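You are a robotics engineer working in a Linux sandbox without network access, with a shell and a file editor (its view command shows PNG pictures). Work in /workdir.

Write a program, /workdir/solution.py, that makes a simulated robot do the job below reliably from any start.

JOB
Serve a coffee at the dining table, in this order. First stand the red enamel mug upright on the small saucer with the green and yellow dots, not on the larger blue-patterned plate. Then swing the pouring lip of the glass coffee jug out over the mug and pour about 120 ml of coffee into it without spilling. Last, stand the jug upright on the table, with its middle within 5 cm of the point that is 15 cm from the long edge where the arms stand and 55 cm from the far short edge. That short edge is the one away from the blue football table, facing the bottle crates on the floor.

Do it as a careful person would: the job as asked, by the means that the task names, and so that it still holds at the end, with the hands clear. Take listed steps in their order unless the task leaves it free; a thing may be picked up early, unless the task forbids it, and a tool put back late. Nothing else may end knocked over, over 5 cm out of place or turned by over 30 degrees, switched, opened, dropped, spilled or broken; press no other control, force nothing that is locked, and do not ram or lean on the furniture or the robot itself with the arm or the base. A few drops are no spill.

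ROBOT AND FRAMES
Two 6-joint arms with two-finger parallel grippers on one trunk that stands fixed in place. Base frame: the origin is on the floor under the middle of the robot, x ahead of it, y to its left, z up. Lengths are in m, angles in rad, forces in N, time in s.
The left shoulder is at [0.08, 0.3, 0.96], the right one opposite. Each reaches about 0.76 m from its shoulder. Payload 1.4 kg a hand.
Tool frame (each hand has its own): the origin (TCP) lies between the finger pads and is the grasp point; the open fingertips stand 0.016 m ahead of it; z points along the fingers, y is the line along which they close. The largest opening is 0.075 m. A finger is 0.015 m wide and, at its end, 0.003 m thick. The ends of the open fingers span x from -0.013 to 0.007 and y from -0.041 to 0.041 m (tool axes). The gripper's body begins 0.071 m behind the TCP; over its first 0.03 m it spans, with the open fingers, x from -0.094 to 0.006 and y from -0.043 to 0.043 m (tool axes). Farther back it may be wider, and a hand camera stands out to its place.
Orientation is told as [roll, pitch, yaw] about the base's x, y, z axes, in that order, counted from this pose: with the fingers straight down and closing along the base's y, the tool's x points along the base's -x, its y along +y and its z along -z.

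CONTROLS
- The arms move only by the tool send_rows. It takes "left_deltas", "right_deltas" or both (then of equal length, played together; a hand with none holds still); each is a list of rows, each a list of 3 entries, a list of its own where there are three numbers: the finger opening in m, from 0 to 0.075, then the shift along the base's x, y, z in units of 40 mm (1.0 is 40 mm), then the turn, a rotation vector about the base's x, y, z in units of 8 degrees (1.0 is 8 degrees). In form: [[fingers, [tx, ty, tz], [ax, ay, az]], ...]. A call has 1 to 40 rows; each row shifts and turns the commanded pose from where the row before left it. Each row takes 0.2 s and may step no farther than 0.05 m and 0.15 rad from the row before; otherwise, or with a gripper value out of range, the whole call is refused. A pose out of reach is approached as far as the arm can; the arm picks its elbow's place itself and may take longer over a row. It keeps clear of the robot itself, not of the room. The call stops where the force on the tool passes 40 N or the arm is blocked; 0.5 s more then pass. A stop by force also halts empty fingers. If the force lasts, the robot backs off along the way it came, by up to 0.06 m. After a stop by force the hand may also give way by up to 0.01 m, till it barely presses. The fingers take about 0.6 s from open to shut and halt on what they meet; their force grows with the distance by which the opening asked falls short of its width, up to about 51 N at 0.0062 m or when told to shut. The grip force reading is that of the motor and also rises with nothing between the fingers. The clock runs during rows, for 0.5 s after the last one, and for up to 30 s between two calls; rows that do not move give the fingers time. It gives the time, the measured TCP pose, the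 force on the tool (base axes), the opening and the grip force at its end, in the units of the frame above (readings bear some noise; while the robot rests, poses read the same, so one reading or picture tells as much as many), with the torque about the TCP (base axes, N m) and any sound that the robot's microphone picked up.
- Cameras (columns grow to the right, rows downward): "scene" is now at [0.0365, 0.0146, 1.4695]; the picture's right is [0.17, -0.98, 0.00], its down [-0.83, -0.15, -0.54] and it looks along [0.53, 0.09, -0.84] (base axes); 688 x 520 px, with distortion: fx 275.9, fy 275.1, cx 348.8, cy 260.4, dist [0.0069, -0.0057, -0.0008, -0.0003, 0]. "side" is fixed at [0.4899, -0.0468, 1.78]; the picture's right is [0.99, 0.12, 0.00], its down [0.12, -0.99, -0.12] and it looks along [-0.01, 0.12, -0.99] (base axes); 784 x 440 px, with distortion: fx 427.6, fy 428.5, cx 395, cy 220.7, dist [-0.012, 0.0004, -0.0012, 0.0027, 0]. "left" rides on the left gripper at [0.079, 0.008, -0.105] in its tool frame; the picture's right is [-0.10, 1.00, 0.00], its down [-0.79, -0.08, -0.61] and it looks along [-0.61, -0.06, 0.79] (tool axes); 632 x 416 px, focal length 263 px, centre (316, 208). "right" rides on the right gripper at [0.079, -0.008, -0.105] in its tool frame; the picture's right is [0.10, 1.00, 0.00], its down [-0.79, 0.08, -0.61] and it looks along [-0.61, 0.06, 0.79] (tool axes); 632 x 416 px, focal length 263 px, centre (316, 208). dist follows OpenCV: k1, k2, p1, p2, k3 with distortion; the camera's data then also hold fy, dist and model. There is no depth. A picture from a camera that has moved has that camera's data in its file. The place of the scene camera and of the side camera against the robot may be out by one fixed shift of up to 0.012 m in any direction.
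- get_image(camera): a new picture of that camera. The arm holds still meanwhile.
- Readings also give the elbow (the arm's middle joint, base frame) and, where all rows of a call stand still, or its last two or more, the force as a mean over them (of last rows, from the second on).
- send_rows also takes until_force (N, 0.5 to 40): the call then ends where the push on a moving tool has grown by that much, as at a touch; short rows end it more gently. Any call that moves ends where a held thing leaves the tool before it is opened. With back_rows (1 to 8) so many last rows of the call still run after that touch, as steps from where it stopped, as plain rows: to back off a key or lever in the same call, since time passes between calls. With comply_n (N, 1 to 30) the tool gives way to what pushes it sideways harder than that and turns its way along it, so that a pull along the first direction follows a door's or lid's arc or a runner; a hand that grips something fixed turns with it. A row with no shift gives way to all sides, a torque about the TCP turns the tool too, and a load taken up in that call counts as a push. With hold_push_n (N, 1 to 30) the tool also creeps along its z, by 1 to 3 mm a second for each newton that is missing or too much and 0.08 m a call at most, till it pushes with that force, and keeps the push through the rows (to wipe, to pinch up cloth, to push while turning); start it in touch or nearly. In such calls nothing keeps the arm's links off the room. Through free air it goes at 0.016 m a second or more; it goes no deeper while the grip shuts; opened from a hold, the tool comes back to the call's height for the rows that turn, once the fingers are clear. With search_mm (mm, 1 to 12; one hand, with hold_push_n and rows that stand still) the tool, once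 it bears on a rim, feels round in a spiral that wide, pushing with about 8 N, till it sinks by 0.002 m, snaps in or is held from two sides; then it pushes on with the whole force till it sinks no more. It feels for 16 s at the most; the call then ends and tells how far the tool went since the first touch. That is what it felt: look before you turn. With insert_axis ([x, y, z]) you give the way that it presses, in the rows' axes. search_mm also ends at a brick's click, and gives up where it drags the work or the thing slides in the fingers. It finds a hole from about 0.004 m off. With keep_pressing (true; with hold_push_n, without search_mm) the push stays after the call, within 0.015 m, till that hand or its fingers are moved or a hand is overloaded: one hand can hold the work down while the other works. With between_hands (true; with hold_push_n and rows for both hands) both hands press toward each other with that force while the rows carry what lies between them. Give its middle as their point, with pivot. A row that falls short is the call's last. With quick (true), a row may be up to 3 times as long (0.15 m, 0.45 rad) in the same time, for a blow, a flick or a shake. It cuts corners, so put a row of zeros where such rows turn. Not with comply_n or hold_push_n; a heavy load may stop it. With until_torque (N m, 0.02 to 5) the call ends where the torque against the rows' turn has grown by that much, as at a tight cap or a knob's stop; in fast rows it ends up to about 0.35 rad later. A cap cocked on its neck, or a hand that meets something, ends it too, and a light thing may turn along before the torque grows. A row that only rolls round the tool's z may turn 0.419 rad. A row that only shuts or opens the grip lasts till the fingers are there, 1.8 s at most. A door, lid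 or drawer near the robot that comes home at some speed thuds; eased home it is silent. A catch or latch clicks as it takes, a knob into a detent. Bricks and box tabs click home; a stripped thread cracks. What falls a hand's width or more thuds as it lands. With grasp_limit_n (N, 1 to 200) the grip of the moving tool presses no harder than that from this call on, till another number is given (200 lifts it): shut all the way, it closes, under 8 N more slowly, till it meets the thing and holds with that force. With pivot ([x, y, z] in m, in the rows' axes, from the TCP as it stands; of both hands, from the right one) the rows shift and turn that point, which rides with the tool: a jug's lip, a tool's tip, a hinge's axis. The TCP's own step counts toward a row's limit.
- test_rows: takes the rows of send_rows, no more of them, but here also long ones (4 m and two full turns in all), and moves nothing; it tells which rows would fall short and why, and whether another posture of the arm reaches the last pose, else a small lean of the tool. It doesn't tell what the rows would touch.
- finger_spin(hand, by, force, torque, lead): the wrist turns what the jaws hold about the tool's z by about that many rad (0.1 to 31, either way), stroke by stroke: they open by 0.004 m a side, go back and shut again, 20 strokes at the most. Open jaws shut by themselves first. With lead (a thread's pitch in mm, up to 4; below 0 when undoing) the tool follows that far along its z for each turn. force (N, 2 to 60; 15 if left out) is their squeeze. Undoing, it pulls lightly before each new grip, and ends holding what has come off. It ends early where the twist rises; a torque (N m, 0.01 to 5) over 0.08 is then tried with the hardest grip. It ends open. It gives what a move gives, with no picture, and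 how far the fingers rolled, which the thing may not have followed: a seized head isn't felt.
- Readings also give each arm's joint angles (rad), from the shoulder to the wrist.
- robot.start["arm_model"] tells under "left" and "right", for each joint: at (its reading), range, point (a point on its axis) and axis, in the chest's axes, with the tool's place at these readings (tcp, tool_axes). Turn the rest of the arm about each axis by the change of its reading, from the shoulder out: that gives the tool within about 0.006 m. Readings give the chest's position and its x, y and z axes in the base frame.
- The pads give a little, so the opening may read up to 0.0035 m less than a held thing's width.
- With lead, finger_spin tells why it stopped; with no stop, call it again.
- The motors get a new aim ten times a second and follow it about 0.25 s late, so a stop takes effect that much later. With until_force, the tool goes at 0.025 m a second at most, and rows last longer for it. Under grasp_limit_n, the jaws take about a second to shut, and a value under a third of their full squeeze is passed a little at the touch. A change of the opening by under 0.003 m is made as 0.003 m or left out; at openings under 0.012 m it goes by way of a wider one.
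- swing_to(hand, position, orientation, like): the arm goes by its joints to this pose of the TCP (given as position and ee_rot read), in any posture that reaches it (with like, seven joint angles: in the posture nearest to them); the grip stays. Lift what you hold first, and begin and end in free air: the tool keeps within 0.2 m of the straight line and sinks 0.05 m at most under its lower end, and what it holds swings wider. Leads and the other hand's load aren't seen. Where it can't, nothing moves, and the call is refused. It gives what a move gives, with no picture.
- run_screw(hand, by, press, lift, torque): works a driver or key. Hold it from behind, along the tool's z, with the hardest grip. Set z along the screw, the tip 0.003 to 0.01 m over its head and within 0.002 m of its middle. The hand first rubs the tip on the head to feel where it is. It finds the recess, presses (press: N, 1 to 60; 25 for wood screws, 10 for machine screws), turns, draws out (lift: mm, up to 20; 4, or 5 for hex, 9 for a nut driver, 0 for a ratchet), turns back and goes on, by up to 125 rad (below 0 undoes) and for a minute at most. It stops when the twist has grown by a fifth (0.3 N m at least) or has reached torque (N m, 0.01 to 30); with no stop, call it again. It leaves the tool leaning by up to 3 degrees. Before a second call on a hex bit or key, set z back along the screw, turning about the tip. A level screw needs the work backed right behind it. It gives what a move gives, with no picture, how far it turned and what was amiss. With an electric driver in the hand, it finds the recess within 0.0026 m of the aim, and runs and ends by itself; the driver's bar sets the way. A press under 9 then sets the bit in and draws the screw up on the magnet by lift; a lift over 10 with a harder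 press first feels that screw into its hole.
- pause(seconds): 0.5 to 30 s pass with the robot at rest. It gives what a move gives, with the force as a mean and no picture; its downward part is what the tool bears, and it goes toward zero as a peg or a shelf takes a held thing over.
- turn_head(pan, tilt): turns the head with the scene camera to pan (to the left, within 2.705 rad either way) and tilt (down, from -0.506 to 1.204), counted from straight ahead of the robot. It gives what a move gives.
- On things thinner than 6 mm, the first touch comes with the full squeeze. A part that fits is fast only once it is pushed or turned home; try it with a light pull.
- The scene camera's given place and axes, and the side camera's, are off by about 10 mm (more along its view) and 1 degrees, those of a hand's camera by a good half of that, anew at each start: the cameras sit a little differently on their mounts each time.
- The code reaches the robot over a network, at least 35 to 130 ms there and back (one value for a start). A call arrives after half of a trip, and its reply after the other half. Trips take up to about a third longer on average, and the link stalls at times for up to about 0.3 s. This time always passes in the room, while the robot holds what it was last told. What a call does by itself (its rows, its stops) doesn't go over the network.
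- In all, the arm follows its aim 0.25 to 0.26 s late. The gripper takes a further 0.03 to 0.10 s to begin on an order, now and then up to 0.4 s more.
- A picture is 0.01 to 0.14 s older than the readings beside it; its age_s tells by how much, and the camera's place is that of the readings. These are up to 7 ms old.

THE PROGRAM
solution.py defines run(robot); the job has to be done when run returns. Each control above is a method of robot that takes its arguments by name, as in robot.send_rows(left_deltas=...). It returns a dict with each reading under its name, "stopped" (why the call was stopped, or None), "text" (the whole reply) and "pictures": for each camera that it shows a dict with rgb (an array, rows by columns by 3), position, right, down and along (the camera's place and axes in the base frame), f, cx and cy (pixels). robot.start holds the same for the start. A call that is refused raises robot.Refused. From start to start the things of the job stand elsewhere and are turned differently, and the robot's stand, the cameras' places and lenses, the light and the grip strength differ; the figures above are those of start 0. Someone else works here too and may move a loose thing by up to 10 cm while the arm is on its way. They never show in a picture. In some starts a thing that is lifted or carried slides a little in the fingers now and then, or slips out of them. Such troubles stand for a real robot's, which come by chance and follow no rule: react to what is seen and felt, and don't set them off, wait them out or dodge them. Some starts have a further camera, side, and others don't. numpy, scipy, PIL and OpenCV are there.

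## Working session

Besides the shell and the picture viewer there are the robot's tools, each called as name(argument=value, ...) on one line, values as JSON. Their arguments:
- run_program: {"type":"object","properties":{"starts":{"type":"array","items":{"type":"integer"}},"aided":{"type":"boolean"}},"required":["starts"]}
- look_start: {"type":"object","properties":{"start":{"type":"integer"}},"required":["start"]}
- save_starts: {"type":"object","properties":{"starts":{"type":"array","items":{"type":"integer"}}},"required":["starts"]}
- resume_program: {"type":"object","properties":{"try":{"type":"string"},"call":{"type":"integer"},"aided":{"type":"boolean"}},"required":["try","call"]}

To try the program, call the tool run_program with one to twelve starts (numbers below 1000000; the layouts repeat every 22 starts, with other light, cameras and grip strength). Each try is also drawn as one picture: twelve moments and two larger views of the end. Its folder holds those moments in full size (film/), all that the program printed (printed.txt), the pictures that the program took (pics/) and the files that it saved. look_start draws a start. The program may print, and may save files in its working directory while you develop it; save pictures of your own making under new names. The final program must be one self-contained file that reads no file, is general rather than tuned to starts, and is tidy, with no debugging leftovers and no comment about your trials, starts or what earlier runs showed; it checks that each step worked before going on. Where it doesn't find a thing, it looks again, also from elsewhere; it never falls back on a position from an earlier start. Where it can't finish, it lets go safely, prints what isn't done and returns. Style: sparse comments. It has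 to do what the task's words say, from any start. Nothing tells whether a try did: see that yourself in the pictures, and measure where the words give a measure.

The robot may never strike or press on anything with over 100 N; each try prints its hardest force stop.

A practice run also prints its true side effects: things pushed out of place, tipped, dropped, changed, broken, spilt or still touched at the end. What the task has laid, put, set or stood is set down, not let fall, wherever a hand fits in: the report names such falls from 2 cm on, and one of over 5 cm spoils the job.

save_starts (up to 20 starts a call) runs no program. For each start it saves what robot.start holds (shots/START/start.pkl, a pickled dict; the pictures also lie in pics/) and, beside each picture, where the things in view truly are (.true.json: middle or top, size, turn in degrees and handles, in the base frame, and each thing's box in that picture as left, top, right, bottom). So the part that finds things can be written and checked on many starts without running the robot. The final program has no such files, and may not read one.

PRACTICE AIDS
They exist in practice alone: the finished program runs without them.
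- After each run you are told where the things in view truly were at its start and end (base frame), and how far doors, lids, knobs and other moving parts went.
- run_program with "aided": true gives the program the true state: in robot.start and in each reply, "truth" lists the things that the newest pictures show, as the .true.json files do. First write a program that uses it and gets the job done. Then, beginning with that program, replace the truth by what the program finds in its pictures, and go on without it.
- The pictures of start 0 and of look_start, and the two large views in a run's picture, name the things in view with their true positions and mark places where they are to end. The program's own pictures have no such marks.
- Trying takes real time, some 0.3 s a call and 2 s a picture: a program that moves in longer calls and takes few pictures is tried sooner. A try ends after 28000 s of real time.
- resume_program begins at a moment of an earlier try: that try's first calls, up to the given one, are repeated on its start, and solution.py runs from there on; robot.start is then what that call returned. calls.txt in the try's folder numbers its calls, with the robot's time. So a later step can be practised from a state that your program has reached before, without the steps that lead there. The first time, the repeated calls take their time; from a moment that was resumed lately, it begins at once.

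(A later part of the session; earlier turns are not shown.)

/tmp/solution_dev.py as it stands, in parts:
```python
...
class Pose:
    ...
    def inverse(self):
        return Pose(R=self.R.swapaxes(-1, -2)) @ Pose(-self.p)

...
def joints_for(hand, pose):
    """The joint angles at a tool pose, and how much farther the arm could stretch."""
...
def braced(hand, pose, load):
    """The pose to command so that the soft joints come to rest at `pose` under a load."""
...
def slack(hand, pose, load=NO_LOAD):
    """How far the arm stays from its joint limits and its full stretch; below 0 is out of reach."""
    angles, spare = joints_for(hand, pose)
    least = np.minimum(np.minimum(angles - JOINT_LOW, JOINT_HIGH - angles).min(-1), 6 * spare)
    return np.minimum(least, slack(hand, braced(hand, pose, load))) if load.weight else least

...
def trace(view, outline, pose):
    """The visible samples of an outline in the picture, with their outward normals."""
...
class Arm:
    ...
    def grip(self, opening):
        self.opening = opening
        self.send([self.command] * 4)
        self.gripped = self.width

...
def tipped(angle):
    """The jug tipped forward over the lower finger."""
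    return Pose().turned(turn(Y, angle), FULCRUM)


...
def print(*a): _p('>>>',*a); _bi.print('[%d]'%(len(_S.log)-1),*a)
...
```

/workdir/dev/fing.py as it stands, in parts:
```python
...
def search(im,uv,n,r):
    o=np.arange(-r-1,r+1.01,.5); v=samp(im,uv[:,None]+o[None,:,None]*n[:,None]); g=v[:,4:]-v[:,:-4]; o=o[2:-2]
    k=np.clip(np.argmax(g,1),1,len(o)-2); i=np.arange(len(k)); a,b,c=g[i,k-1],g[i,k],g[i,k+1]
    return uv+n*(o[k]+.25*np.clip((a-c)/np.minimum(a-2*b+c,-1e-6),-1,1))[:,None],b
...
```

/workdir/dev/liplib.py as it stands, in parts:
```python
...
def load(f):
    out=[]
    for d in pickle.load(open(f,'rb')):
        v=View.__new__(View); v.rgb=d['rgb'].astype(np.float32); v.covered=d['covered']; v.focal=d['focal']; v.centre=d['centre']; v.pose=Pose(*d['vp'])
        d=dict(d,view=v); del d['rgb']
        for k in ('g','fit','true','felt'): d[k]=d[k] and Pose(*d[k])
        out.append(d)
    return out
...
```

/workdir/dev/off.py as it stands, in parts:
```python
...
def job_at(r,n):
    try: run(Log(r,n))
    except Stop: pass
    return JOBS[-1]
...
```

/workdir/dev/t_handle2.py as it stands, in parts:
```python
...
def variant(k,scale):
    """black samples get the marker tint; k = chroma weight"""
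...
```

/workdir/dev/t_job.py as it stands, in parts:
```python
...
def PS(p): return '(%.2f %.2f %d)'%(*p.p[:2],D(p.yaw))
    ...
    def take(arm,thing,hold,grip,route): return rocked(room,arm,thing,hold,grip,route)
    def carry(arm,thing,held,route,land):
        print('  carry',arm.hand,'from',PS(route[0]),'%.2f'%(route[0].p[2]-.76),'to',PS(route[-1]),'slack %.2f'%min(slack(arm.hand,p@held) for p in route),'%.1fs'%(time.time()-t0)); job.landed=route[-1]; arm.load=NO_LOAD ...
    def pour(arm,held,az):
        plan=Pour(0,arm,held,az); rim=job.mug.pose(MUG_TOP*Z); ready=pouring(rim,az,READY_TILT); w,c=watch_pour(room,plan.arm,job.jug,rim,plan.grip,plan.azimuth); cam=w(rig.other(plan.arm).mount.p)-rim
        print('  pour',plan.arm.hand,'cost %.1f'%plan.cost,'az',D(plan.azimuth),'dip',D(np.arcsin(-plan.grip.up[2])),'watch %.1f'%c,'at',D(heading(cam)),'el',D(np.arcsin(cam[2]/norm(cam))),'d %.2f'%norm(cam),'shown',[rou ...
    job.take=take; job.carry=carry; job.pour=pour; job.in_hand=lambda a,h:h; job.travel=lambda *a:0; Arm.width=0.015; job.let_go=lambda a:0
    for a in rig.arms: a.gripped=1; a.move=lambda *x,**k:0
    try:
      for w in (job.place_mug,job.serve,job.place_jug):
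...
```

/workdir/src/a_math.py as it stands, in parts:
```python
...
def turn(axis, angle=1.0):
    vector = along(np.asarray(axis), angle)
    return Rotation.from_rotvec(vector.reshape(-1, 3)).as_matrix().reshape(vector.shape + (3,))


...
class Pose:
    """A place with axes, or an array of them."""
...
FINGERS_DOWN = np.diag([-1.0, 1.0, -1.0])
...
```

View /workdir/v/a.png

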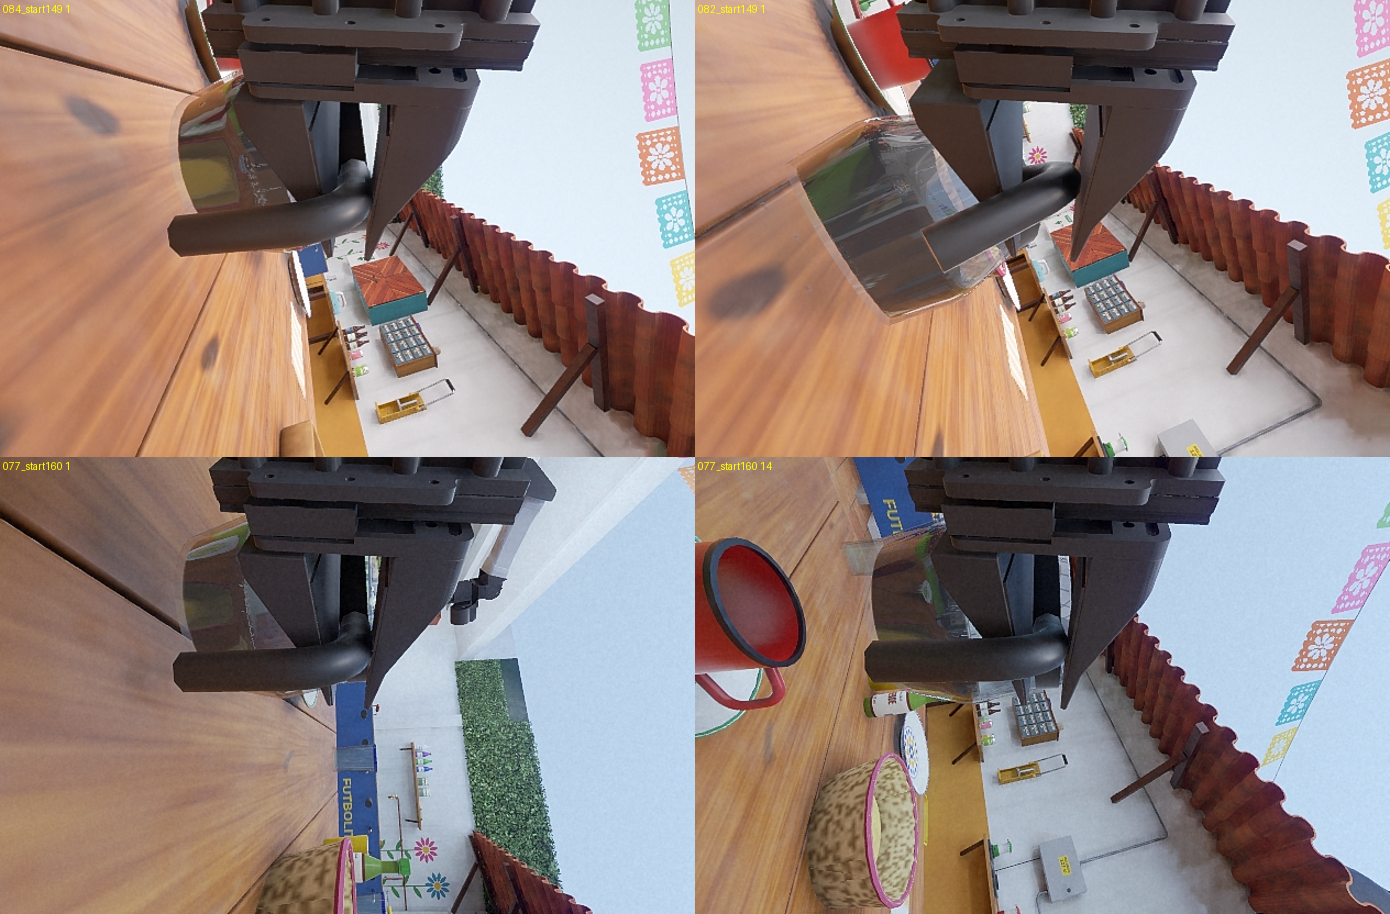

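```bash
cd /workdir && cat > dev/variant.py <<'E'
# variant.py run call "patch": rows of the carry after that call, under patched code
import sys,os; os.environ['OLD']=sys.argv[1]
exec(open('dev/off.py').read())
n=int(sys.argv[2]); 
_call=Rig.call
def call(s,c,**k):
    if s.robot._i==n: pickle.dump(k,open('dev/rows.pkl','wb')); print(len(list(k.values())[0]),'rows')
    return _call(s,c,**k)
Rig.call=call
_pc=plan_carry; K={}
def plan_carry(room,arm,jug,grip,stand,over,lean=LEAN):
    return _pc(room,arm,jug,grip,stand,over,K.get('lean',lean) if room.rig.robot._i==n else lean)
exec(sys.argv[3])
job_at(sys.argv[1],n)
E
cat > solution.py <<'E'
import pickle
def run(robot):
    k=pickle.load(open('/workdir/dev/rows.pkl','rb')); h=list(k)[0][:-7]
    r=robot.send_rows(**k); p=robot.get_image(camera=h); pickle.dump([0,('pic',dict(p))],open('log.pkl','wb'))
    print(r[h+'_width'],[(t['centre'],t['yaw'],t['tilt']) for t in r.get('truth',[]) if t['name']=='coffee jug'],r['stopped'])
E
python3 dev/variant.py runs/075_start149 96 "K['lean']=0"
```

```text
the mug is not where it was expected
the right arm stopped: stopped in row 18 (right hand): the held thing left the tool; the commanded pose is now the measured one
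34 rows
```

resume_program(try="075_start149", call=96, aided=true)

```text
start 149: the program ran to its end; ended at 174 s after 2 calls; force stops 0; side effects: coffee maker jug tipped; spilled 97 ml or g; coffee maker jug is still touched; something was spilt; picture: runs/085_start149/film.png
truly, at the start (base frame, m): enamel mug middle [0.6, 0.158, 0.799], turned -132.0 degrees; painted saucer middle [0.527, -0.032, 0.772], turned -119.0 degrees; coffee jug middle [0.501, -0.272, 0.812], turned 103.0 degrees; dining table top [0.85, -0.2, 0.76], turned 0.0 degrees; blue-rimmed glass middle [0.675, 0.42, 0.818], turned 10.0 degrees; four-six domino middle [0.573, -0.575, 0.765], turned 146.0 degrees; six-six domino middle [0.652, -0.564, 0.765], turned -169.0 degrees; green chilli sauce bottle middle [0.747, 0.13, 0.837], turned -90.0 degrees; palm basket middle [0.747, -0.1, 0.796], turned 0.0 degrees; tostada middle [0.747, -0.1, 0.783], turned 180.0 degrees; tostada middle [0.747, -0.1, 0.779], turned 0.0 degrees; tostada middle [0.747, -0.1, 0.775], turned 36.0 degrees; tostada middle [0.747, -0.1, 0.771], turned -144.0 degrees; blank-one domino middle [0.578, -0.656, 0.765], turned -111.0 degrees; blank-two domino middle [0.735, -0.568, 0.765], turned 143.0 degrees
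truly, at the end (base frame, m): enamel mug middle [0.505, -0.035, 0.807], turned -174.0 degrees; painted saucer middle [0.527, -0.032, 0.772], turned -119.0 degrees; coffee jug middle [0.485, -0.138, 0.939], turned -40.0 degrees; dining table top [0.85, -0.2, 0.76], turned 0.0 degrees; palm basket middle [0.747, -0.1, 0.796], turned 0.0 degrees; tostada middle [0.747, -0.1, 0.783], turned 180.0 degrees; tostada middle [0.747, -0.1, 0.779], turned 0.0 degrees; tostada middle [0.747, -0.1, 0.775], turned 36.0 degrees; tostada middle [0.747, -0.1, 0.771], turned -144.0 degrees; green chilli sauce bottle middle [0.747, 0.13, 0.837], turned -90.0 degrees
0.0252 [([0.485, -0.138, 0.939], -40.0, 64)] None
```

```bash
cd /workdir && python3 dev/variant.py runs/075_start149 96 "K['lean']=rad(26)" | tail -1
```

```text
34 rows
```

resume_program(try="075_start149", call=96, aided=true)

```text
start 149: the program ran to its end; ended at 174 s after 2 calls; force stops 0; side effects: coffee maker jug is still touched; picture: runs/086_start149/film.png
truly, at the start (base frame, m): enamel mug middle [0.6, 0.158, 0.799], turned -132.0 degrees; painted saucer middle [0.527, -0.032, 0.772], turned -119.0 degrees; coffee jug middle [0.501, -0.272, 0.812], turned 103.0 degrees; dining table top [0.85, -0.2, 0.76], turned 0.0 degrees; blue-rimmed glass middle [0.675, 0.42, 0.818], turned 10.0 degrees; four-six domino middle [0.573, -0.575, 0.765], turned 146.0 degrees; six-six domino middle [0.652, -0.564, 0.765], turned -169.0 degrees; green chilli sauce bottle middle [0.747, 0.13, 0.837], turned -90.0 degrees; palm basket middle [0.747, -0.1, 0.796], turned 0.0 degrees; tostada middle [0.747, -0.1, 0.783], turned 180.0 degrees; tostada middle [0.747, -0.1, 0.779],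 turned 0.0 degrees; tostada middle [0.747, -0.1, 0.775], turned 36.0 degrees; tostada middle [0.747, -0.1, 0.771], turned -144.0 degrees; blank-one domino middle [0.578, -0.656, 0.765], turned -111.0 degrees; blank-two domino middle [0.735, -0.568, 0.765], turned 143.0 degrees
truly, at the end (base frame, m): enamel mug middle [0.505, -0.035, 0.807], turned -174.0 degrees; painted saucer middle [0.527, -0.032, 0.772], turned -119.0 degrees; coffee jug middle [0.511, -0.117, 0.947], turned -44.0 degrees; dining table top [0.85, -0.2, 0.76], turned 0.0 degrees; palm basket middle [0.747, -0.1, 0.796], turned 0.0 degrees; tostada middle [0.747, -0.1, 0.783], turned 180.0 degrees; tostada middle [0.747, -0.1, 0.779], turned 0.0 degrees; tostada middle [0.747, -0.1, 0.775], turned 36.0 degrees; tostada middle [0.747, -0.1, 0.771], turned -144.0 degrees; green chilli sauce bottle middle [0.747, 0.13, 0.837], turned -90.0 degrees
0.0241 [([0.511, -0.117, 0.947], -44.0, 18)] None
```

```bash
cd /workdir && grep -n "took jug.* w 0.01[3-9]" runs/069_start90/trace.txt runs/073_start130/trace.txt | cut -c1-120; grep -n "def plan_carry" runs/069_start90/solution.py runs/073_start130/solution.py; python3 dev/variant.py runs/069_start90 $(grep -m1 "took jug.* w 0.01[3-9]" runs/069_start90/trace.txt | sed 's/^.\([0-9]*\) .*/\1/') "pass" | tail -1
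```

```text
runs/069_start90/trace.txt:34:[73 124s] took jug right w 0.015 off [1 4 0] [-0. -2. -1.] offset [ 0  1 27]
runs/073_start130/trace.txt:45:[90 160s] took jug right w 0.015 off [ 4  1 -1] [ 0. -1. -2.] offset [  3 -16  -4]
runs/073_start130/trace.txt:56:[111 219s] took jug right w 0.0152 off [ 3  2 -1] [ 1. -1. -1.] offset [  5 -16  -3]
runs/069_start90/solution.py:1166:def plan_carry(room, arm, jug, grip, stand, over, lean=LEAN):
runs/073_start130/solution.py:1204:def plan_carry(room, arm, jug, grip, stand, over, lean=LEAN):
29 rows
```

resume_program(try="069_start90", call=73, aided=true)

```text
start 90: the program ran to its end; ended at 130 s after 2 calls; force stops 0; side effects: coffee maker jug is still touched; picture: runs/087_start90/film.png
truly, at the start (base frame, m): enamel mug middle [0.516, 0.253, 0.799], turned -177.0 degrees; painted saucer middle [0.576, -0.089, 0.772], turned -133.0 degrees; coffee jug middle [0.666, -0.274, 0.812], turned -89.0 degrees; dining table top [0.85, -0.15, 0.76], turned 0.0 degrees; four-six domino middle [0.573, -0.525, 0.765], turned 146.0 degrees; blue-rimmed glass middle [0.675, 0.47, 0.818], turned 10.0 degrees; six-six domino middle [0.652, -0.514, 0.765], turned -169.0 degrees; blank-one domino middle [0.578, -0.606, 0.765], turned -111.0 degrees; one-three domino middle [0.66, -0.598, 0.765], turned 95.0 degrees; blank-two domino middle [0.735, -0.518, 0.765], turned 143.0 degrees; one-two domino middle [0.586, -0.686, 0.765], turned 72.0 degrees
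truly, at the end (base frame, m): enamel mug middle [0.557, -0.097, 0.807], turned -180.0 degrees; painted saucer middle [0.576, -0.089, 0.772], turned -133.0 degrees; coffee jug middle [0.553, -0.16, 0.958], turned -40.0 degrees; dining table top [0.85, -0.15, 0.76], turned 0.0 degrees; four-six domino middle [0.573, -0.525, 0.765], turned 146.0 degrees; six-six domino middle [0.652, -0.514, 0.765], turned -169.0 degrees; blank-two domino middle [0.735, -0.518, 0.765], turned 143.0 degrees
0.0198 [([0.553, -0.16, 0.958], -40.0, 7)] None
```

```bash
cd /workdir && python3 dev/variant.py runs/069_start90 73 "K['lean']=rad(26)" | tail -1
```

```text
4 rows
```

resume_program(try="069_start90", call=73, aided=true)

```text
start 90: the program ran to its end; ended at 126 s after 2 calls; force stops 0; side effects: none; picture: runs/088_start90/film.png
truly, at the start (base frame, m): enamel mug middle [0.516, 0.253, 0.799], turned -177.0 degrees; painted saucer middle [0.576, -0.089, 0.772], turned -133.0 degrees; coffee jug middle [0.666, -0.274, 0.812], turned -89.0 degrees; dining table top [0.85, -0.15, 0.76], turned 0.0 degrees; four-six domino middle [0.573, -0.525, 0.765], turned 146.0 degrees; blue-rimmed glass middle [0.675, 0.47, 0.818], turned 10.0 degrees; six-six domino middle [0.652, -0.514, 0.765], turned -169.0 degrees; blank-one domino middle [0.578, -0.606, 0.765], turned -111.0 degrees; one-three domino middle [0.66, -0.598, 0.765], turned 95.0 degrees; blank-two domino middle [0.735, -0.518, 0.765], turned 143.0 degrees; one-two domino middle [0.586, -0.686, 0.765], turned 72.0 degrees
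truly, at the end (base frame, m): enamel mug middle [0.557, -0.097, 0.807], turned -180.0 degrees; painted saucer middle [0.576, -0.089, 0.772], turned -133.0 degrees; coffee jug middle [0.673, -0.283, 0.812], turned -41.0 degrees; dining table top [0.85, -0.15, 0.76], turned 0.0 degrees; six-six domino middle [0.652, -0.514, 0.765], turned -169.0 degrees; blank-two domino middle [0.735, -0.518, 0.765], turned 143.0 degrees; four-six domino middle [0.573, -0.525, 0.765], turned 146.0 degrees; three-three domino middle [0.814, -0.517, 0.765], turned 149.0 degrees; one-three domino middle [0.66, -0.598, 0.765], turned 95.0 degrees; three-four domino middle [0.736, -0.6, 0.765], turned 100.0 degrees; blank-one domino middle [0.578, -0.606, 0.765], turned -111.0 degrees; blank-blank domino middle [0.902, -0.506, 0.765], turned 126.0 degrees; one-four domino middle [0.815, -0.599, 0.765], turned 102.0 degrees; two-five domino middle [0.663, -0.683, 0.765], turned 116.0 degrees; blank-three domino middle [0.735, -0.677, 0.765], turned 155.0 degrees; one-two domino middle [0.586, -0.686, 0.765], turned 72.0 degrees
0.036 [([0.673, -0.283, 0.812], -41.0, 0)] None
```

```bash
cd /workdir && cat > dev/t_lean.py <<'E'
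s=open('dev/t_job.py').read()
s=s.replace("    def carry(arm,thing,held,route,land):\n","""    def carry(arm,thing,held,route,land):
        if not land:
            load=Load(8.2,held.inverse(MIDDLE)); more=rad(np.arange(0,22,2)); out=[]
            for p in route:
                sl=slack(arm.hand,p@tipped(-more)@held,load); ok=np.logical_and.accumulate(sl>0.06); a=joints_for(arm.hand,braced(arm.hand,p@tipped(-more[-1])@held,load))[0]
                out.append('%d(j%d)'%(14+2*(ok.sum()-1),np.argmin(np.minimum(a-JOINT_LOW,JOINT_HIGH-a))+1))
            print('  LEAN',arm.hand,PS(route[0]),' '.join(out))
""")
exec(s)
E
python3 dev/t_lean.py 2>&1 | grep "LEAN\|Error"
```

```text
  LEAN right (0.61 -0.06 130) 26(j4) 28(j4) 26(j4) 22(j4) 22(j4) 20(j4) 20(j4) 20(j4) 20(j4) 20(j4) 20(j4) 20(j4)
  LEAN right (0.60 -0.17 110) 22(j4) 24(j4) 20(j4) 18(j4) 18(j4) 18(j4) 20(j4) 20(j4) 20(j4) 20(j4) 22(j4) 22(j4)
  LEAN right (0.62 -0.17 110) 26(j4) 26(j4) 24(j4) 24(j4) 22(j4) 22(j4) 24(j4) 24(j4) 24(j4) 22(j4) 22(j4) 22(j4)
  LEAN right (0.61 -0.17 110) 24(j4) 24(j4) 24(j4) 22(j4) 22(j4) 22(j4) 24(j4) 24(j4) 24(j4) 24(j4) 24(j4) 24(j4)
  LEAN right (0.58 -0.41 87) 18(j4) 24(j4) 22(j4) 22(j4) 20(j4) 20(j4) 22(j4) 22(j4) 22(j4) 20(j4) 18(j4) 18(j4)
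  LEAN right (0.71 -0.26 50) 22(j4) 22(j4) 22(j4) 20(j4) 20(j4) 20(j4) 20(j4) 22(j4) 22(j4) 24(j4) 26(j4) 28(j4)
  LEAN right (0.66 -0.38 80) 28(j4) 28(j4) 24(j4) 22(j4) 20(j4) 20(j4) 20(j4) 18(j4) 18(j4) 18(j4) 18(j4) 18(j4)
  LEAN right (0.64 -0.18 39) 22(j4) 22(j4) 24(j4) 28(j4) 30(j4) 32(j4) 34(j4) 34(j4) 34(j4) 34(j4) 34(j4) 34(j4)
  LEAN left (0.56 -0.18 -110) 34(j4) 34(j4) 32(j4) 28(j4) 24(j4) 22(j4) 22(j4) 22(j4) 20(j4) 20(j4) 18(j4) 18(j4)
  LEAN left (0.55 -0.16 -85) 26(j4) 26(j4) 26(j4) 24(j4) 24(j4) 24(j4) 26(j4) 24(j4) 24(j4) 24(j4) 22(j4) 20(j4)
  LEAN right (0.59 -0.03 130) 24(j4) 30(j4) 28(j4) 26(j4) 26(j4) 24(j4) 24(j4) 24(j4) 22(j4) 20(j4) 20(j4) 18(j4)
  LEAN left (0.60 -0.21 -90) 34(j4) 34(j4) 34(j4) 34(j4) 34(j4) 34(j4) 34(j4) 34(j4) 32(j4) 30(j4) 28(j4) 26(j4)
  LEAN right (0.71 -0.15 33) 30(j4) 30(j4) 28(j4) 26(j4) 24(j4) 22(j4) 22(j4) 22(j4) 22(j4) 22(j4) 22(j4) 24(j4)
```

```bash
cd /workdir && cat > /tmp/patch.py <<'E'
_ld=leaned
def leaned(grip,lean,dip):
    if JOBS[-1].rig.robot._i==n and np.ndim(dip): 
        print('grip dip',D(np.arcsin(-grip.up[2]))); dip=0*dip+K['dip']
    return _ld(grip,lean,dip)
E
python3 dev/variant.py runs/075_start149 96 "K['lean']=rad(26); K['dip']=rad(15); exec(open('/tmp/patch.py').read())" | tail -2
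```

```text
grip dip 8
34 rows
```

resume_program(try="075_start149", call=96, aided=true)

```text
start 149: the program ran to its end; ended at 174 s after 2 calls; force stops 0; side effects: coffee maker jug tipped; spilled 186 ml or g; coffee maker jug is still touched; something was spilt; picture: runs/089_start149/film.png
truly, at the start (base frame, m): enamel mug middle [0.6, 0.158, 0.799], turned -132.0 degrees; painted saucer middle [0.527, -0.032, 0.772], turned -119.0 degrees; coffee jug middle [0.501, -0.272, 0.812], turned 103.0 degrees; dining table top [0.85, -0.2, 0.76], turned 0.0 degrees; blue-rimmed glass middle [0.675, 0.42, 0.818], turned 10.0 degrees; four-six domino middle [0.573, -0.575, 0.765], turned 146.0 degrees; six-six domino middle [0.652, -0.564, 0.765], turned -169.0 degrees; green chilli sauce bottle middle [0.747, 0.13, 0.837], turned -90.0 degrees; palm basket middle [0.747, -0.1, 0.796], turned 0.0 degrees; tostada middle [0.747, -0.1, 0.783], turned 180.0 degrees; tostada middle [0.747, -0.1, 0.779], turned 0.0 degrees; tostada middle [0.747, -0.1, 0.775], turned 36.0 degrees; tostada middle [0.747, -0.1, 0.771], turned -144.0 degrees; blank-one domino middle [0.578, -0.656, 0.765], turned -111.0 degrees; blank-two domino middle [0.735, -0.568, 0.765], turned 143.0 degrees
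truly, at the end (base frame, m): enamel mug middle [0.505, -0.035, 0.807], turned -174.0 degrees; painted saucer middle [0.527, -0.032, 0.772], turned -119.0 degrees; coffee jug middle [0.493, -0.137, 0.941], turned -42.0 degrees; dining table top [0.85, -0.2, 0.76], turned 0.0 degrees; palm basket middle [0.747, -0.1, 0.796], turned 0.0 degrees; tostada middle [0.75, -0.101, 0.783], turned -179.0 degrees; tostada middle [0.749, -0.101, 0.779], turned 1.0 degrees; tostada middle [0.75, -0.101, 0.775], turned 37.0 degrees; tostada middle [0.749, -0.101, 0.771], turned -144.0 degrees; green chilli sauce bottle middle [0.747, 0.13, 0.837], turned -90.0 degrees
0.0157 [([0.493, -0.137, 0.941], -42.0, 73)] None
```

```bash
cd /workdir && cat > dev/t_slips3.py <<'E'
import glob,re,sys,os,pickle
exec(open('src/a_math.py').read())
bar,across=turn(Y,rad(27))@X,turn(Y,rad(27))@Z
def P(d,h): return Pose(d[h+'_position'],Rotation.from_euler('xyz',d[h+'_ee_rot']).as_matrix()@FINGERS_DOWN)
R=[]
for r in sorted(glob.glob('runs/0[5-7]*_start*')):
    if not os.path.exists(r+'/trace.txt') or int(r[5:8])>76: continue
    T=open(r+'/trace.txt').read().split('\n'); L=None
    for i,l in enumerate(T):
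        m=re.search(r'\[(\d+) .*took jug (\w+) w (0\.01\d*) (.*)',l)
        if m and float(m.group(3))>0.012:
            x=[re.search(r'\[(\d+) .*carried \w+ w (0\.\d+) err (\[.*?\])',k) for k in T[i+1:i+4]]; x=[k for k in x if k]
            if not x or float(x[0].group(2))>0.03: continue
            x=x[0]; w=float(x.group(2)); h=m.group(2)
            L=L or pickle.load(open(r+'/log.pkl','rb')); d=L[int(x.group(1))][1]; d0=L[int(m.group(1))-1][1]
            j=[t['tilt'] for t in d.get('truth',[]) or [] if t['name']=='coffee jug']
            if abs(w-float(m.group(3)))>0.0014 or j and j[0]>40:
                s=lambda d:np.round(np.degrees(np.arcsin([-(P(d,h).R@a)[2] for a in (bar,across,Z)])))
                R.append((j[0] if j and j[0]>40 else 1e3*(w-float(m.group(3))),r[5:],'at grip',s(d0),'at end',s(d),m.group(4).split('offset')[0],d[h+'_gripper_force']))
for x in sorted(R,key=lambda x:x[0]): print('%.1f'%x[0],*x[1:])
E
python3 dev/t_slips3.py
```

```text
3.0 050_start13 at grip [1. 6. 5.] at end [15.  6. -1.] off [1 5 1] [ 0.  0. -2.] 53.4
3.5 061_start41 at grip [ 0. 16. 14.] at end [16. 14.  6.] off [3 1 0] [ 1. -0. -2.]  60.6
4.4 064_start59 at grip [3. 8. 6.] at end [19.  8. -2.] off [2 3 0] [ 0. -1. -1.]  49.7
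6.3 069_start89 at grip [-3. -3. -1.] at end [12. -3. -8.] off [-1  6  1] [-1. -1. -3.]  52.8
6.5 055_start36 at grip [ 6.  0. -3.] at end [21.  0. -9.] off [6 2 1] [-1.  1.  0.]  56.8
6.7 055_start40 at grip [5. 8. 5.] at end [21.  8. -3.] off [1 5 1] [-1. -1. -2.]  56.6
7.4 069_start92 at grip [6. 8. 4.] at end [21.  7. -3.] off [ 1 -2  2] [ 0. -2.  1.]  52.2
7.4 076_start161 at grip [-0.  1.  1.] at end [15.  4. -3.] off [4 6 0] [ 2.  1. -3.]  59.5
8.7 055_start40 at grip [7. 9. 5.] at end [23.  8. -3.] off [4 0 0] [-0. -1. -1.]  55.5
8.8 060_start40 at grip [5. 8. 5.] at end [21.  8. -3.] off [4 1 1] [-1. -1. -0.]  55.8
9.1 064_start53 at grip [ 4. 10.  7.] at end [20.  9. -1.] off [ 2 -4  1] [-0. -1.  2.]  59.7
10.2 067_start76 at grip [1. 2. 1.] at end [18.  2. -6.] off [ 2  4 -2] [-2. -2. -0.]  56.1
10.2 070_start76 at grip [1. 2. 1.] at end [18.  2. -6.] off [ 2  4 -2] [-2. -2. -0.]  56.1
10.4 055_start32 at grip [-2.  1.  2.] at end [14.  1. -5.] off [4 5 0] [-1.  1. -1.]  56.1
10.4 055_start32 at grip [-4.  1.  2.] at end [13.  1. -5.] off [4 9 0] [-0.  1. -3.]  55.6
10.6 062_start45 at grip [-3. -3. -1.] at end [13. -3. -9.] off [4 3 0] [ 0.  1. -0.]  52.8
10.7 073_start130 at grip [2. 9. 7.] at end [16. 11.  2.] off [ 4  1 -1] [ 0. -1. -2.]  59.1
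10.9 061_start47 at grip [2. 9. 7.] at end [18.  7. -2.] off [-1  3  0] [-1. -4. -1.]  54.9
11.7 055_start39 at grip [-0.  6.  5.] at end [17.  5. -3.] off [5 1 0] [ 1. -0. -1.]  51.4
12.2 069_start89 at grip [-0. -2. -2.] at end [15. -1. -8.] off [5 4 0] [-0.  1. -1.]  53.0
66.0 076_start160 at grip [4. 7. 5.] at end [25.  6. -6.] off [1 3 0] [-1. -2. -1.]  52.1
72.0 069_start90 at grip [9. 7. 2.] at end [30.  5. -9.] off [1 4 0] [-0. -2. -1.]  59.3
77.0 075_start149 at grip [0. 8. 7.] at end [22.  6. -5.] off [ 3  2 -3] [ 2. -3. -1.]  50.6
```

```bash
cd /workdir && ./mk && wc -l solution.py && python -c "import ast;ast.parse(open('solution.py').read());print('ok')" && ls && ls runs | tail -5
```

```text
1614 solution.py
ok
dev
kin.py
mk
old
pics
runs
shots
solution.py
src
start0
summ.py
v
085_start149
086_start149
087_start90
088_start90
089_start149
```

```bash
cd /workdir && cat src/f_job.py
```

```text
# ---------------------------------------------------------------- the job

WANTED_ML = 120
ML_PER_RAD = 600
JUG_GOAL = np.r_[np.array([0.15, 0.55]) - TABLE_HALF, 0]
JUG_MIDDLE = -0.014 * X


def on_table(pose):
    return upright([*pose.p[:2], TABLE_Z], pose.yaw)


def apart(a, b):
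    return norm((a.p - b.p)[..., :2])


def parked(arm):
    return as_right(arm.hand, Pose([0.21, -0.47, 0.97], pointing(-0.85, rad(84))))


def see(view, thing, outline, guess, search, hint=None):
    """The thing near where it is expected, or close by a hint, as a hand's camera sees it."""
    fit = fit_near(view, outline, guess, search)
    if hint:
        fit = best_of([fit, fit_near(view, outline, hint, NEXT_LOOK)])
    for axis in (X, -X, Y, -Y):
        if fit.quality < 0.38:
            fit = best_of([fit, fit_near(view, outline, guess.turned(turn(axis, 0.09), guess(CENTRE)), search)])
    if fit.quality < (0.36 if search is FIRST_LOOK else 0.26) or norm(fit.pose.up - guess.up) > 0.35:
        raise Trouble(f"the {thing.name} is not where it was expected")
    return fit.pose


def dose_tilts(rest, onset, extra):
    """A short, full stream, since a trickle would run down the glass; then time for the waves to die down."""
    start = onset + rad(7)
    return np.r_[np.linspace(rest, start, 4)[1:3], np.linspace(start + extra, start, 1 + int(extra / 0.0267))[::-1],
                 np.linspace(start + extra, rest, 4)[1:], [rest] * 7]


class Job:
    def __init__(self, robot):
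        self.rig = Rig(robot)
        self.things = self.mug, self.saucer, self.jug = Mug(), Saucer(), Jug()
        self.table = self.room = self.pan = self.onset = None
        self.depths, self.poured, self.served, self.surveyed = [], 0.0, False, False
        self.setbacks = self.strokes = 0

    # ------------------------------------------------------------ looking

    def begin(self):
        """Clear the view, and find each hand's camera on the way."""
        for arm in self.rig.arms:
            if not arm.lens:
                pictures = [self.rig.picture(arm.hand)]
                arm.move(arm.aim + 0.08 * Z)
                pictures.append(self.rig.picture(arm.hand))
                arm.move(parked(arm))
                arm.calibrate([*pictures, self.rig.picture(arm.hand)])
        best = NO_FIT
        for pan in (0, -0.2, 0.2, -0.4, 0.4):
            view = self.rig.look(pan)
            stated = view.pose
            fit = find_table(view)
            if fit.quality > best.quality:
                best, self.pan, mount = fit, pan, stated.inverse @ view.pose
            if best.quality > 0.33:
                break
        if best.quality < 0.2:
            raise Trouble("the table's edges are not to be seen")
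        self.table, self.rig.head_mount = best.pose, mount

    def spot(self, view, thing):
        """The thing in a view of the whole table, or None."""
        guesses = [fit.pose for fit in candidates(view, self.table, thing)]
        recalled = [on_table(pose) for pose in (thing.pose, thing is self.saucer and self.mug.pose) if pose]
        fit = best_of([fit_near(view, thing.body, guess, FROM_ABOVE) for guess in guesses + recalled])
        if fit.quality < thing.plain and thing is self.mug and guesses:
            fit = mug_askew(view, guesses[0].p)
        if fit.quality < thing.plain:
            return None
        pose = with_handle(view, thing, fit.pose)
        return pose if thing is self.mug and pose.tilt > rad(12) else on_table(pose)

    def survey(self):
        """Park both arms and find everything anew, turning the head where something does not show."""
        if not self.table:
            self.begin()
        for arm in self.rig.arms:
            self.travel(arm, parked(arm))
        whole = self.rig.look(self.pan)
        for thing in self.things:
            for pan in (0, 0.35, -0.35, 0.7, -0.7):
                view = self.rig.look(self.pan + pan) if pan else whole
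                pose = self.spot(view, thing)
                if pose:
                    break
            else:
                raise Trouble(f"the {thing.name} is not to be seen on the table")
            thing.pose = pose
            if thing is self.jug:
                self.depths.append(coffee_in_jug(view, pose))
        if apart(self.mug.pose, self.saucer.pose) < 0.05:
            self.mug.pose += SEAT
        self.room = Room(self.rig, self.table, whole, self.things, self.room)

    # ------------------------------------------------------------ moving and gripping

    def travel(self, arm, goal, opening=OPEN):
        arm.opening = opening
        if norm(goal.p - arm.aim.p) > 0.001:
            arm.move(*(free_way(self.room, arm, goal) if self.room else [goal]))

    def take(self, arm, thing, hold, grip, route):
        """Steer the fingers to a grip and shut them. Gives the grip that was got."""
        self.travel(arm, backed_off(thing.pose @ grip), hold.opening)
        seen = see(arm.look(), thing, thing.outline, thing.pose, FIRST_LOOK)
        if apart(seen, thing.pose) > 0.045 + 0.01 * self.setbacks or norm(step(thing.pose, seen)[1]) > 0.4:
            raise Trouble(f"the {thing.name} has been moved")
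        arm.align(thing.pose, seen, grip)
        grip = rocked(self.room, arm, thing, hold, grip, route)
        for distance in (0.045, 0.018, 0):
            if slack(arm.hand, seen @ grip) < 0:
                raise Trouble(f"the {thing.name} is out of reach")
            arm.settle(backed_off(seen @ grip, distance))
            before, seen = seen, see(arm.look(), thing, thing.outline, seen, NEXT_LOOK)
            if norm((seen @ grip).p - (before @ grip).p) > 0.011 + 0.25 * distance:
                raise Trouble(f"the {thing.name} has shifted")
        arm.grip(0)
        view = arm.look()
        seen = see(view, thing, thing.outline, seen, JUST_GRIPPED)
        held = seen.inverse @ view.hand
        if not hold.widths[0] < arm.width < hold.widths[1] or norm(held.p - grip.p) > 0.012:
            raise Trouble(f"the grip on the {thing.name} is not sound")
        arm.align(thing.pose, seen, held)
        return held

    def carry(self, arm, thing, held, route, land):
        """Take a thing along a route in one call, lifting it first and setting it down if it is to land."""
        tools, load = [arm.own(pose @ held) for pose in route], Load(thing.weight, held.inverse(MIDDLE))
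        lifting = not arm.laden
        if lifting and min(slack(arm.hand, tool, load) for tool in (arm.aim, *tools)) < -0.025:
            raise Trouble(f"the {thing.name} cannot be carried with this grip")
        arm.load = load
        commands = arm.taking_up(4)[1:] if lifting else []
        commands += arm.course(tools, 0.08, 0.4, 33 - len(commands))
        try:
            arm.send(commands + (arm.taking_up(6)[::-1] if land else commands[-1:]))
        finally:
            if land or not arm.laden:
                thing.pose = on_table(arm.common(arm.aim) @ held.inverse)
        if land:
            self.let_go(arm)

    def let_go(self, arm):
        arm.load, arm.twist, arm.offset = NO_LOAD, Pose(), arm.offset / 2
        if not arm.opening:
            arm.grip(min(arm.width + 0.032, 0.06))
        if arm.opening < OPEN:
            way = backed_off(arm.aim, 0.05), backed_off(arm.aim)
            arm.move(*(relieved(arm, pose, pose.p, [X, Y, Z]) for pose in way), speed=0.1)
            arm.opening = OPEN

    def shift(self, thing, stroke, onto_saucer=False):
        """Move a thing by its rim, low over the table; should that fail, take it back."""
        if stroke.cost >= HOPELESS:
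            raise Trouble(f"no hand can move the {thing.name} by its rim")
        arm, route = stroke.arm, stroke.route
        higher = np.maximum(soft(apart(route, self.saucer.pose), 0.2, 0.14), soft(route.tilt, 0, 0.6))
        aloft = route + along(Z, LIFT + 0.029 * higher * (thing is self.mug))
        held = self.take(arm, thing, BY_RIM, stroke.grip, aloft)
        try:
            self.carry(arm, thing, held, [*aloft] + [route[-1]] * (not onto_saucer), not onto_saucer)
            if onto_saucer:
                self.seat_mug(arm, held, aloft[-1])
        finally:
            if arm.laden:
                reached = norm(arm.own(aloft @ held).p - arm.aim.p).argmin()
                self.carry(arm, thing, held, [*aloft[reached::-1], route[0]], True)

    # ------------------------------------------------------------ the mug

    def seat_mug(self, arm, held, over):
        """Lower the mug into the saucer's well while the other hand's camera sees both."""
        watcher, saucer, self.mug.pose = self.rig.other(arm), self.saucer.pose, over
        hand = arm_balls(arm.hand, arm.pose)
        busy = np.vstack([hand, arm_balls(arm.hand, backed_off(arm.pose + -0.03 * Z))])
        wanted = np.vstack([saucer(ring(0.09, 0.02, 12)), over(ring(0.05, MUG_TOP))])
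        self.travel(watcher, plan_watch(self.room, watcher, saucer(MIDDLE), wanted, busy, hand[1:], rad(32))[0])
        link, search = Pose(), FIRST_LOOK
        for attempt in range(5):
            view, felt = watcher.look(), arm.pose @ held.inverse
            mug = see(view, self.mug, self.mug.body, link @ felt, search)
            view.cover_balls(mug.place(self.mug.balls))
            saucer = see(view, self.saucer, self.saucer.body, saucer, search)
            link, search = mug @ felt.inverse, NEXT_LOOK
            shift = saucer(SEAT) - mug.p
            if norm(shift[:2]) > 0.12:
                raise Trouble("the saucer has been moved")
            righted = arm.pose.turned(between(mug.up, unit(saucer.up + 0.3 * Z)), felt.p)
            goal = relieved(arm, righted + shift, felt.p + shift, [Z])
            if norm(shift[:2]) < 0.003 + 0.002 * attempt and shift[2] > -0.016:
                arm.nudge(goal + -0.002 * Z)
                arm.send(arm.taking_up(2)[::-1])
                return self.let_go(arm)
            if norm(shift[:2]) > 0.012:
                arm.nudge(goal + max(0.025, -shift[2]) * Z)
            arm.settle(goal + 0.009 * Z)
        raise Trouble("the mug does not come over the saucer")

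    def place_mug(self):
        mug, saucer = self.mug, self.saucer
        if apart(mug.pose, saucer.pose) < 0.018 and mug.pose.tilt < 0.1:
            return True
        turns = rad(np.arange(-105, 106, 15))
        crosswise = cos(mug.pose.yaw + turns - self.table.yaw - pi / 2) ** 2
        routes = bowed_routes(self.room, mug, saucer.pose(SEAT), turns, 0.3 * abs(turns) + crosswise, [saucer])
        stroke = plan_stroke(self.room, mug, *routes)
        if not stroke.whole:
            stroke.route.p[-1, 2] = TABLE_Z
        self.shift(mug, stroke, stroke.whole)
        return False

    # ------------------------------------------------------------ the coffee

    def jug_stroke(self, stands, costs):
        """One stroke by the rim toward the best of these poses."""
        turns = wrap(stands.yaw - self.jug.pose.yaw)
        turns, i = np.r_[turns, turns - 2 * pi * np.sign(turns)], np.tile(np.arange(len(turns)), 2)
        costs = costs[i] + 0.9 * abs(turns) + 7 * apart(stands, self.jug.pose)[i]
        best = np.argsort(costs)[:150]
        routes = bowed_routes(self.room, self.jug, stands.p[i[best]], turns[best], costs[best])
        return plan_stroke(self.room, self.jug, *routes)

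    def serve(self):
        if self.served:
            return True
        if not self.place_mug():
            return False
        room, jug, rim = self.room, self.jug, self.mug.pose(MUG_TOP * Z)
        _, arm, grip, azimuth = plan_pour(room, jug, rim)
        over = pouring(rim, azimuth, READY_TILT) @ tipped(-READY_TILT)
        cost = plan_carry(room, arm, jug, grip, jug.pose, over)[1] + stand_costs(room, arm, jug, grip, jug.pose)
        if cost > 4 + 2 * self.strokes:
            stands, costs = free_stands(room, jug, jug.pose.p)
            costs += sum(stand_costs(room, arm, jug, grip, stands @ upright(0 * Z, yaw)) for yaw in (-0.17, 0.17))
            costs += room.doubt(stands) + remoteness(jug, stands) + 0.7 * abs(wrap(stands.yaw - azimuth))
            stroke = self.jug_stroke(stands, costs)
            if stroke.cost < min(cost + 6, HOPELESS) or cost >= HOPELESS:
                self.shift(jug, stroke)
                self.strokes += 1
                return False
        held = self.take(arm, jug, BY_HANDLE, grip, pour_poses(rim, azimuth)[1:])
        try:
            self.carry(arm, jug, held, plan_carry(room, arm, jug, held, jug.pose, over)[0], False)
            self.pour(arm, held, azimuth)
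        finally:
            for _ in range(3):
                if arm.laden:
                    self.put_jug(arm, held, over)
        return False

    def watch_mug(self, watcher):
        """The watching hand's view, set right by the mug that it shows."""
        view, mug = watcher.look(), self.mug.pose
        seen = see(view, self.mug, self.mug.body, mug, FIRST_LOOK)
        view.pose = view.pose.turned(between(seen.up, Z), seen.p) + (mug.p - seen.p)
        self.poured = coffee_in_mug(view, mug)
        self.jug.weight = Jug.weight - 0.0098 * self.poured
        view.cover_balls(mug.place(self.mug.balls))
        return view

    def pour(self, arm, held, azimuth):
        """Pour in doses; between them the other hand's camera reads the mug and steers the lip."""
        watcher, mug, rim = self.rig.other(arm), self.mug.pose, self.mug.pose(MUG_TOP * Z)
        self.travel(watcher, watch_pour(self.room, arm, self.jug, rim, held, azimuth)[0])
        arm.check_hold()
        held = tipped(arm.wedged).inverse @ held
        arm.move(arm.own(pouring(rim, azimuth, READY_TILT) @ held), speed=0.06, spin=0.35)
        self.onset = self.onset or rad(56.3 - 850 * (np.median(self.depths) - 0.044))
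        link, misreadings, attempt, dosed = None, [0.0], 0, False
        while attempt < 7 and self.onset < rad(80):
            view, felt = self.watch_mug(watcher), arm.common(arm.pose) @ held.inverse
            if self.poured > WANTED_ML - 8:
                self.served = True
                return
            arm.check_hold()
            if not link and apart(mug, see(view, self.saucer, self.saucer.body, mug + -SEAT, NEXT_LOOK)) > 0.03:
                raise Trouble("the mug is off the saucer")
            jug = see(view, self.jug, jug_mouth, felt, IN_OTHER_HAND if link else FIRST_LOOK, link and link @ felt)
            if norm((lowest_of_rim(jug) - lowest_of_rim(felt))[:2]) > 0.045 + 0.005 * self.setbacks:
                raise Trouble("the lip is not where the arm should have it")
            link = jug @ felt.inverse
            if not dosed:
                misreadings.append(jug.tilt - felt.tilt)
                tilt = felt.tilt + np.mean(misreadings) + rad(2)
            rest, extra = max(tilt, self.onset - rad(12)), min(WANTED_ML - self.poured, 75) / ML_PER_RAD
            miss = pouring(rim, azimuth, tilt)(JUG_LIP) - lowest_of_rim(jug)
            dose = tipping(arm.aim, held, azimuth, tilt, dose_tilts(tilt, self.onset, extra))
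            aimed = rest - tilt < rad(3) and norm(miss) < 0.005 + 0.001 * attempt
            if aimed and slack(arm.hand, dose, arm.load).min() > -0.03:
                self.dose(arm, dose)
                self.onset, attempt, dosed = self.onset + extra, 0, True
            else:
                aim = arm.aim + miss * (1 if attempt == 0 else 0.75)
                dose = tipping(aim, held, azimuth, tilt, dose_tilts(rest, self.onset, extra))
                lip = (aim @ held.inverse)(JUG_LIP)
                swing = relief(arm, dose, lip, [Z])
                arm.move(dose[-1].turned(turn(swing), lip), speed=0.05, spin=0.2)
                tilt, azimuth, attempt = rest, azimuth + swing[2], attempt + 1
        raise Trouble("the lip does not come over the mug" if attempt else "no more coffee comes")

    def dose(self, arm, poses):
        try:
            arm.send(braced(arm.hand, poses, arm.load))
        except Trouble:
            arm.move(poses[-1])
            raise

    def put_jug(self, arm, grip, over):
        """Stand the jug on its goal or as near to it as this hand can; with the mug still to fill, where it stood."""
        room, jug, watcher = self.room, self.jug, self.rig.other(arm)
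        # Of a jug that has tipped in the fingers, the table rights the last few degrees.
        pitch = np.clip(arm.wedged - rad(12), 0, LEAN)
        held, lean = tipped(pitch).inverse @ grip, LEAN - pitch
        here = arm.common(arm.aim) @ held.inverse
        if norm((here(JUG_LIP) - over(JUG_LIP))[:2]) > 0.1:
            over = upright(here.p + 0.02 * Z, here.yaw)
        goal, yaw = (self.table(JUG_GOAL), over.yaw) if self.served else (jug.pose(JUG_MIDDLE), jug.pose.yaw)
        stands, costs = free_stands(room, jug, goal)
        off, stands = norm(stands.p - goal), stands @ Pose(-JUG_MIDDLE)
        costs += stand_costs(room, arm, jug, held, stands, lean) + 0.5 * abs(wrap(stands.yaw - yaw))
        again = remoteness(jug, stands) + fetch_costs(room, arm, jug, grip, stands)
        costs += (off > 0.001) * (3 + 10 * off + room.doubt(stands) + again)
        best = np.argsort(costs)[:8]
        routes, extra = zip(*(plan_carry(room, arm, jug, held, stands[i], over, lean) for i in best))
        i = np.argmin(costs[best] + extra)
        route = [*routes[i][::-1], *(stands[best[i]] + [0.008 * Z, 0 * Z])]
        try:
            arm.move(arm.aim + 0.02 * Z, arm.own(route[0] @ held), speed=0.06, spin=0.35)
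            self.travel(watcher, parked(watcher))
            self.carry(arm, jug, held, route, True)
        except Trouble as trouble:
            print(trouble)
            arm.failures.append(arm.aim.up)

    def place_jug(self):
        if not self.place_mug():
            return False
        goal = self.table(JUG_GOAL)
        if norm(self.jug.pose(JUG_MIDDLE) - goal) < 0.018:
            return True
        yaws = self.jug.pose.yaw + rad(np.arange(-60, 61, 10))
        self.shift(self.jug, self.jug_stroke(upright(goal, yaws) @ Pose(-JUG_MIDDLE), 0 * yaws))
        return False

    # ------------------------------------------------------------ the whole

    def recover(self, trouble):
        print(trouble)
        self.setbacks += 1
        for arm in self.rig.arms:
            if not isinstance(trouble, Slip):
                arm.failures.append(arm.aim.up)
            try:
                self.let_go(arm)
            except Trouble as further:
                print(further)

    def see_through(self, work):
        """Look and act until the step is seen to be done."""
        self.setbacks = self.strokes = 0
        for _ in range(20):
            try:
                if not self.surveyed:
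                    self.survey()
                self.surveyed = False
                self.surveyed = work()
            except Trouble as trouble:
                self.recover(trouble)
            if self.surveyed or self.setbacks > 9:
                break
        return self.surveyed


def run(robot):
    job = Job(robot)
    steps = [(job.place_mug, "the mug is not on the saucer"), (job.serve, "the coffee is not poured"),
             (job.place_jug, "the jug is not in its place")]
    while steps and job.see_through(steps[0][0]):
        steps.pop(0)
    for _, undone in steps:
        print("Not done:", undone)
```

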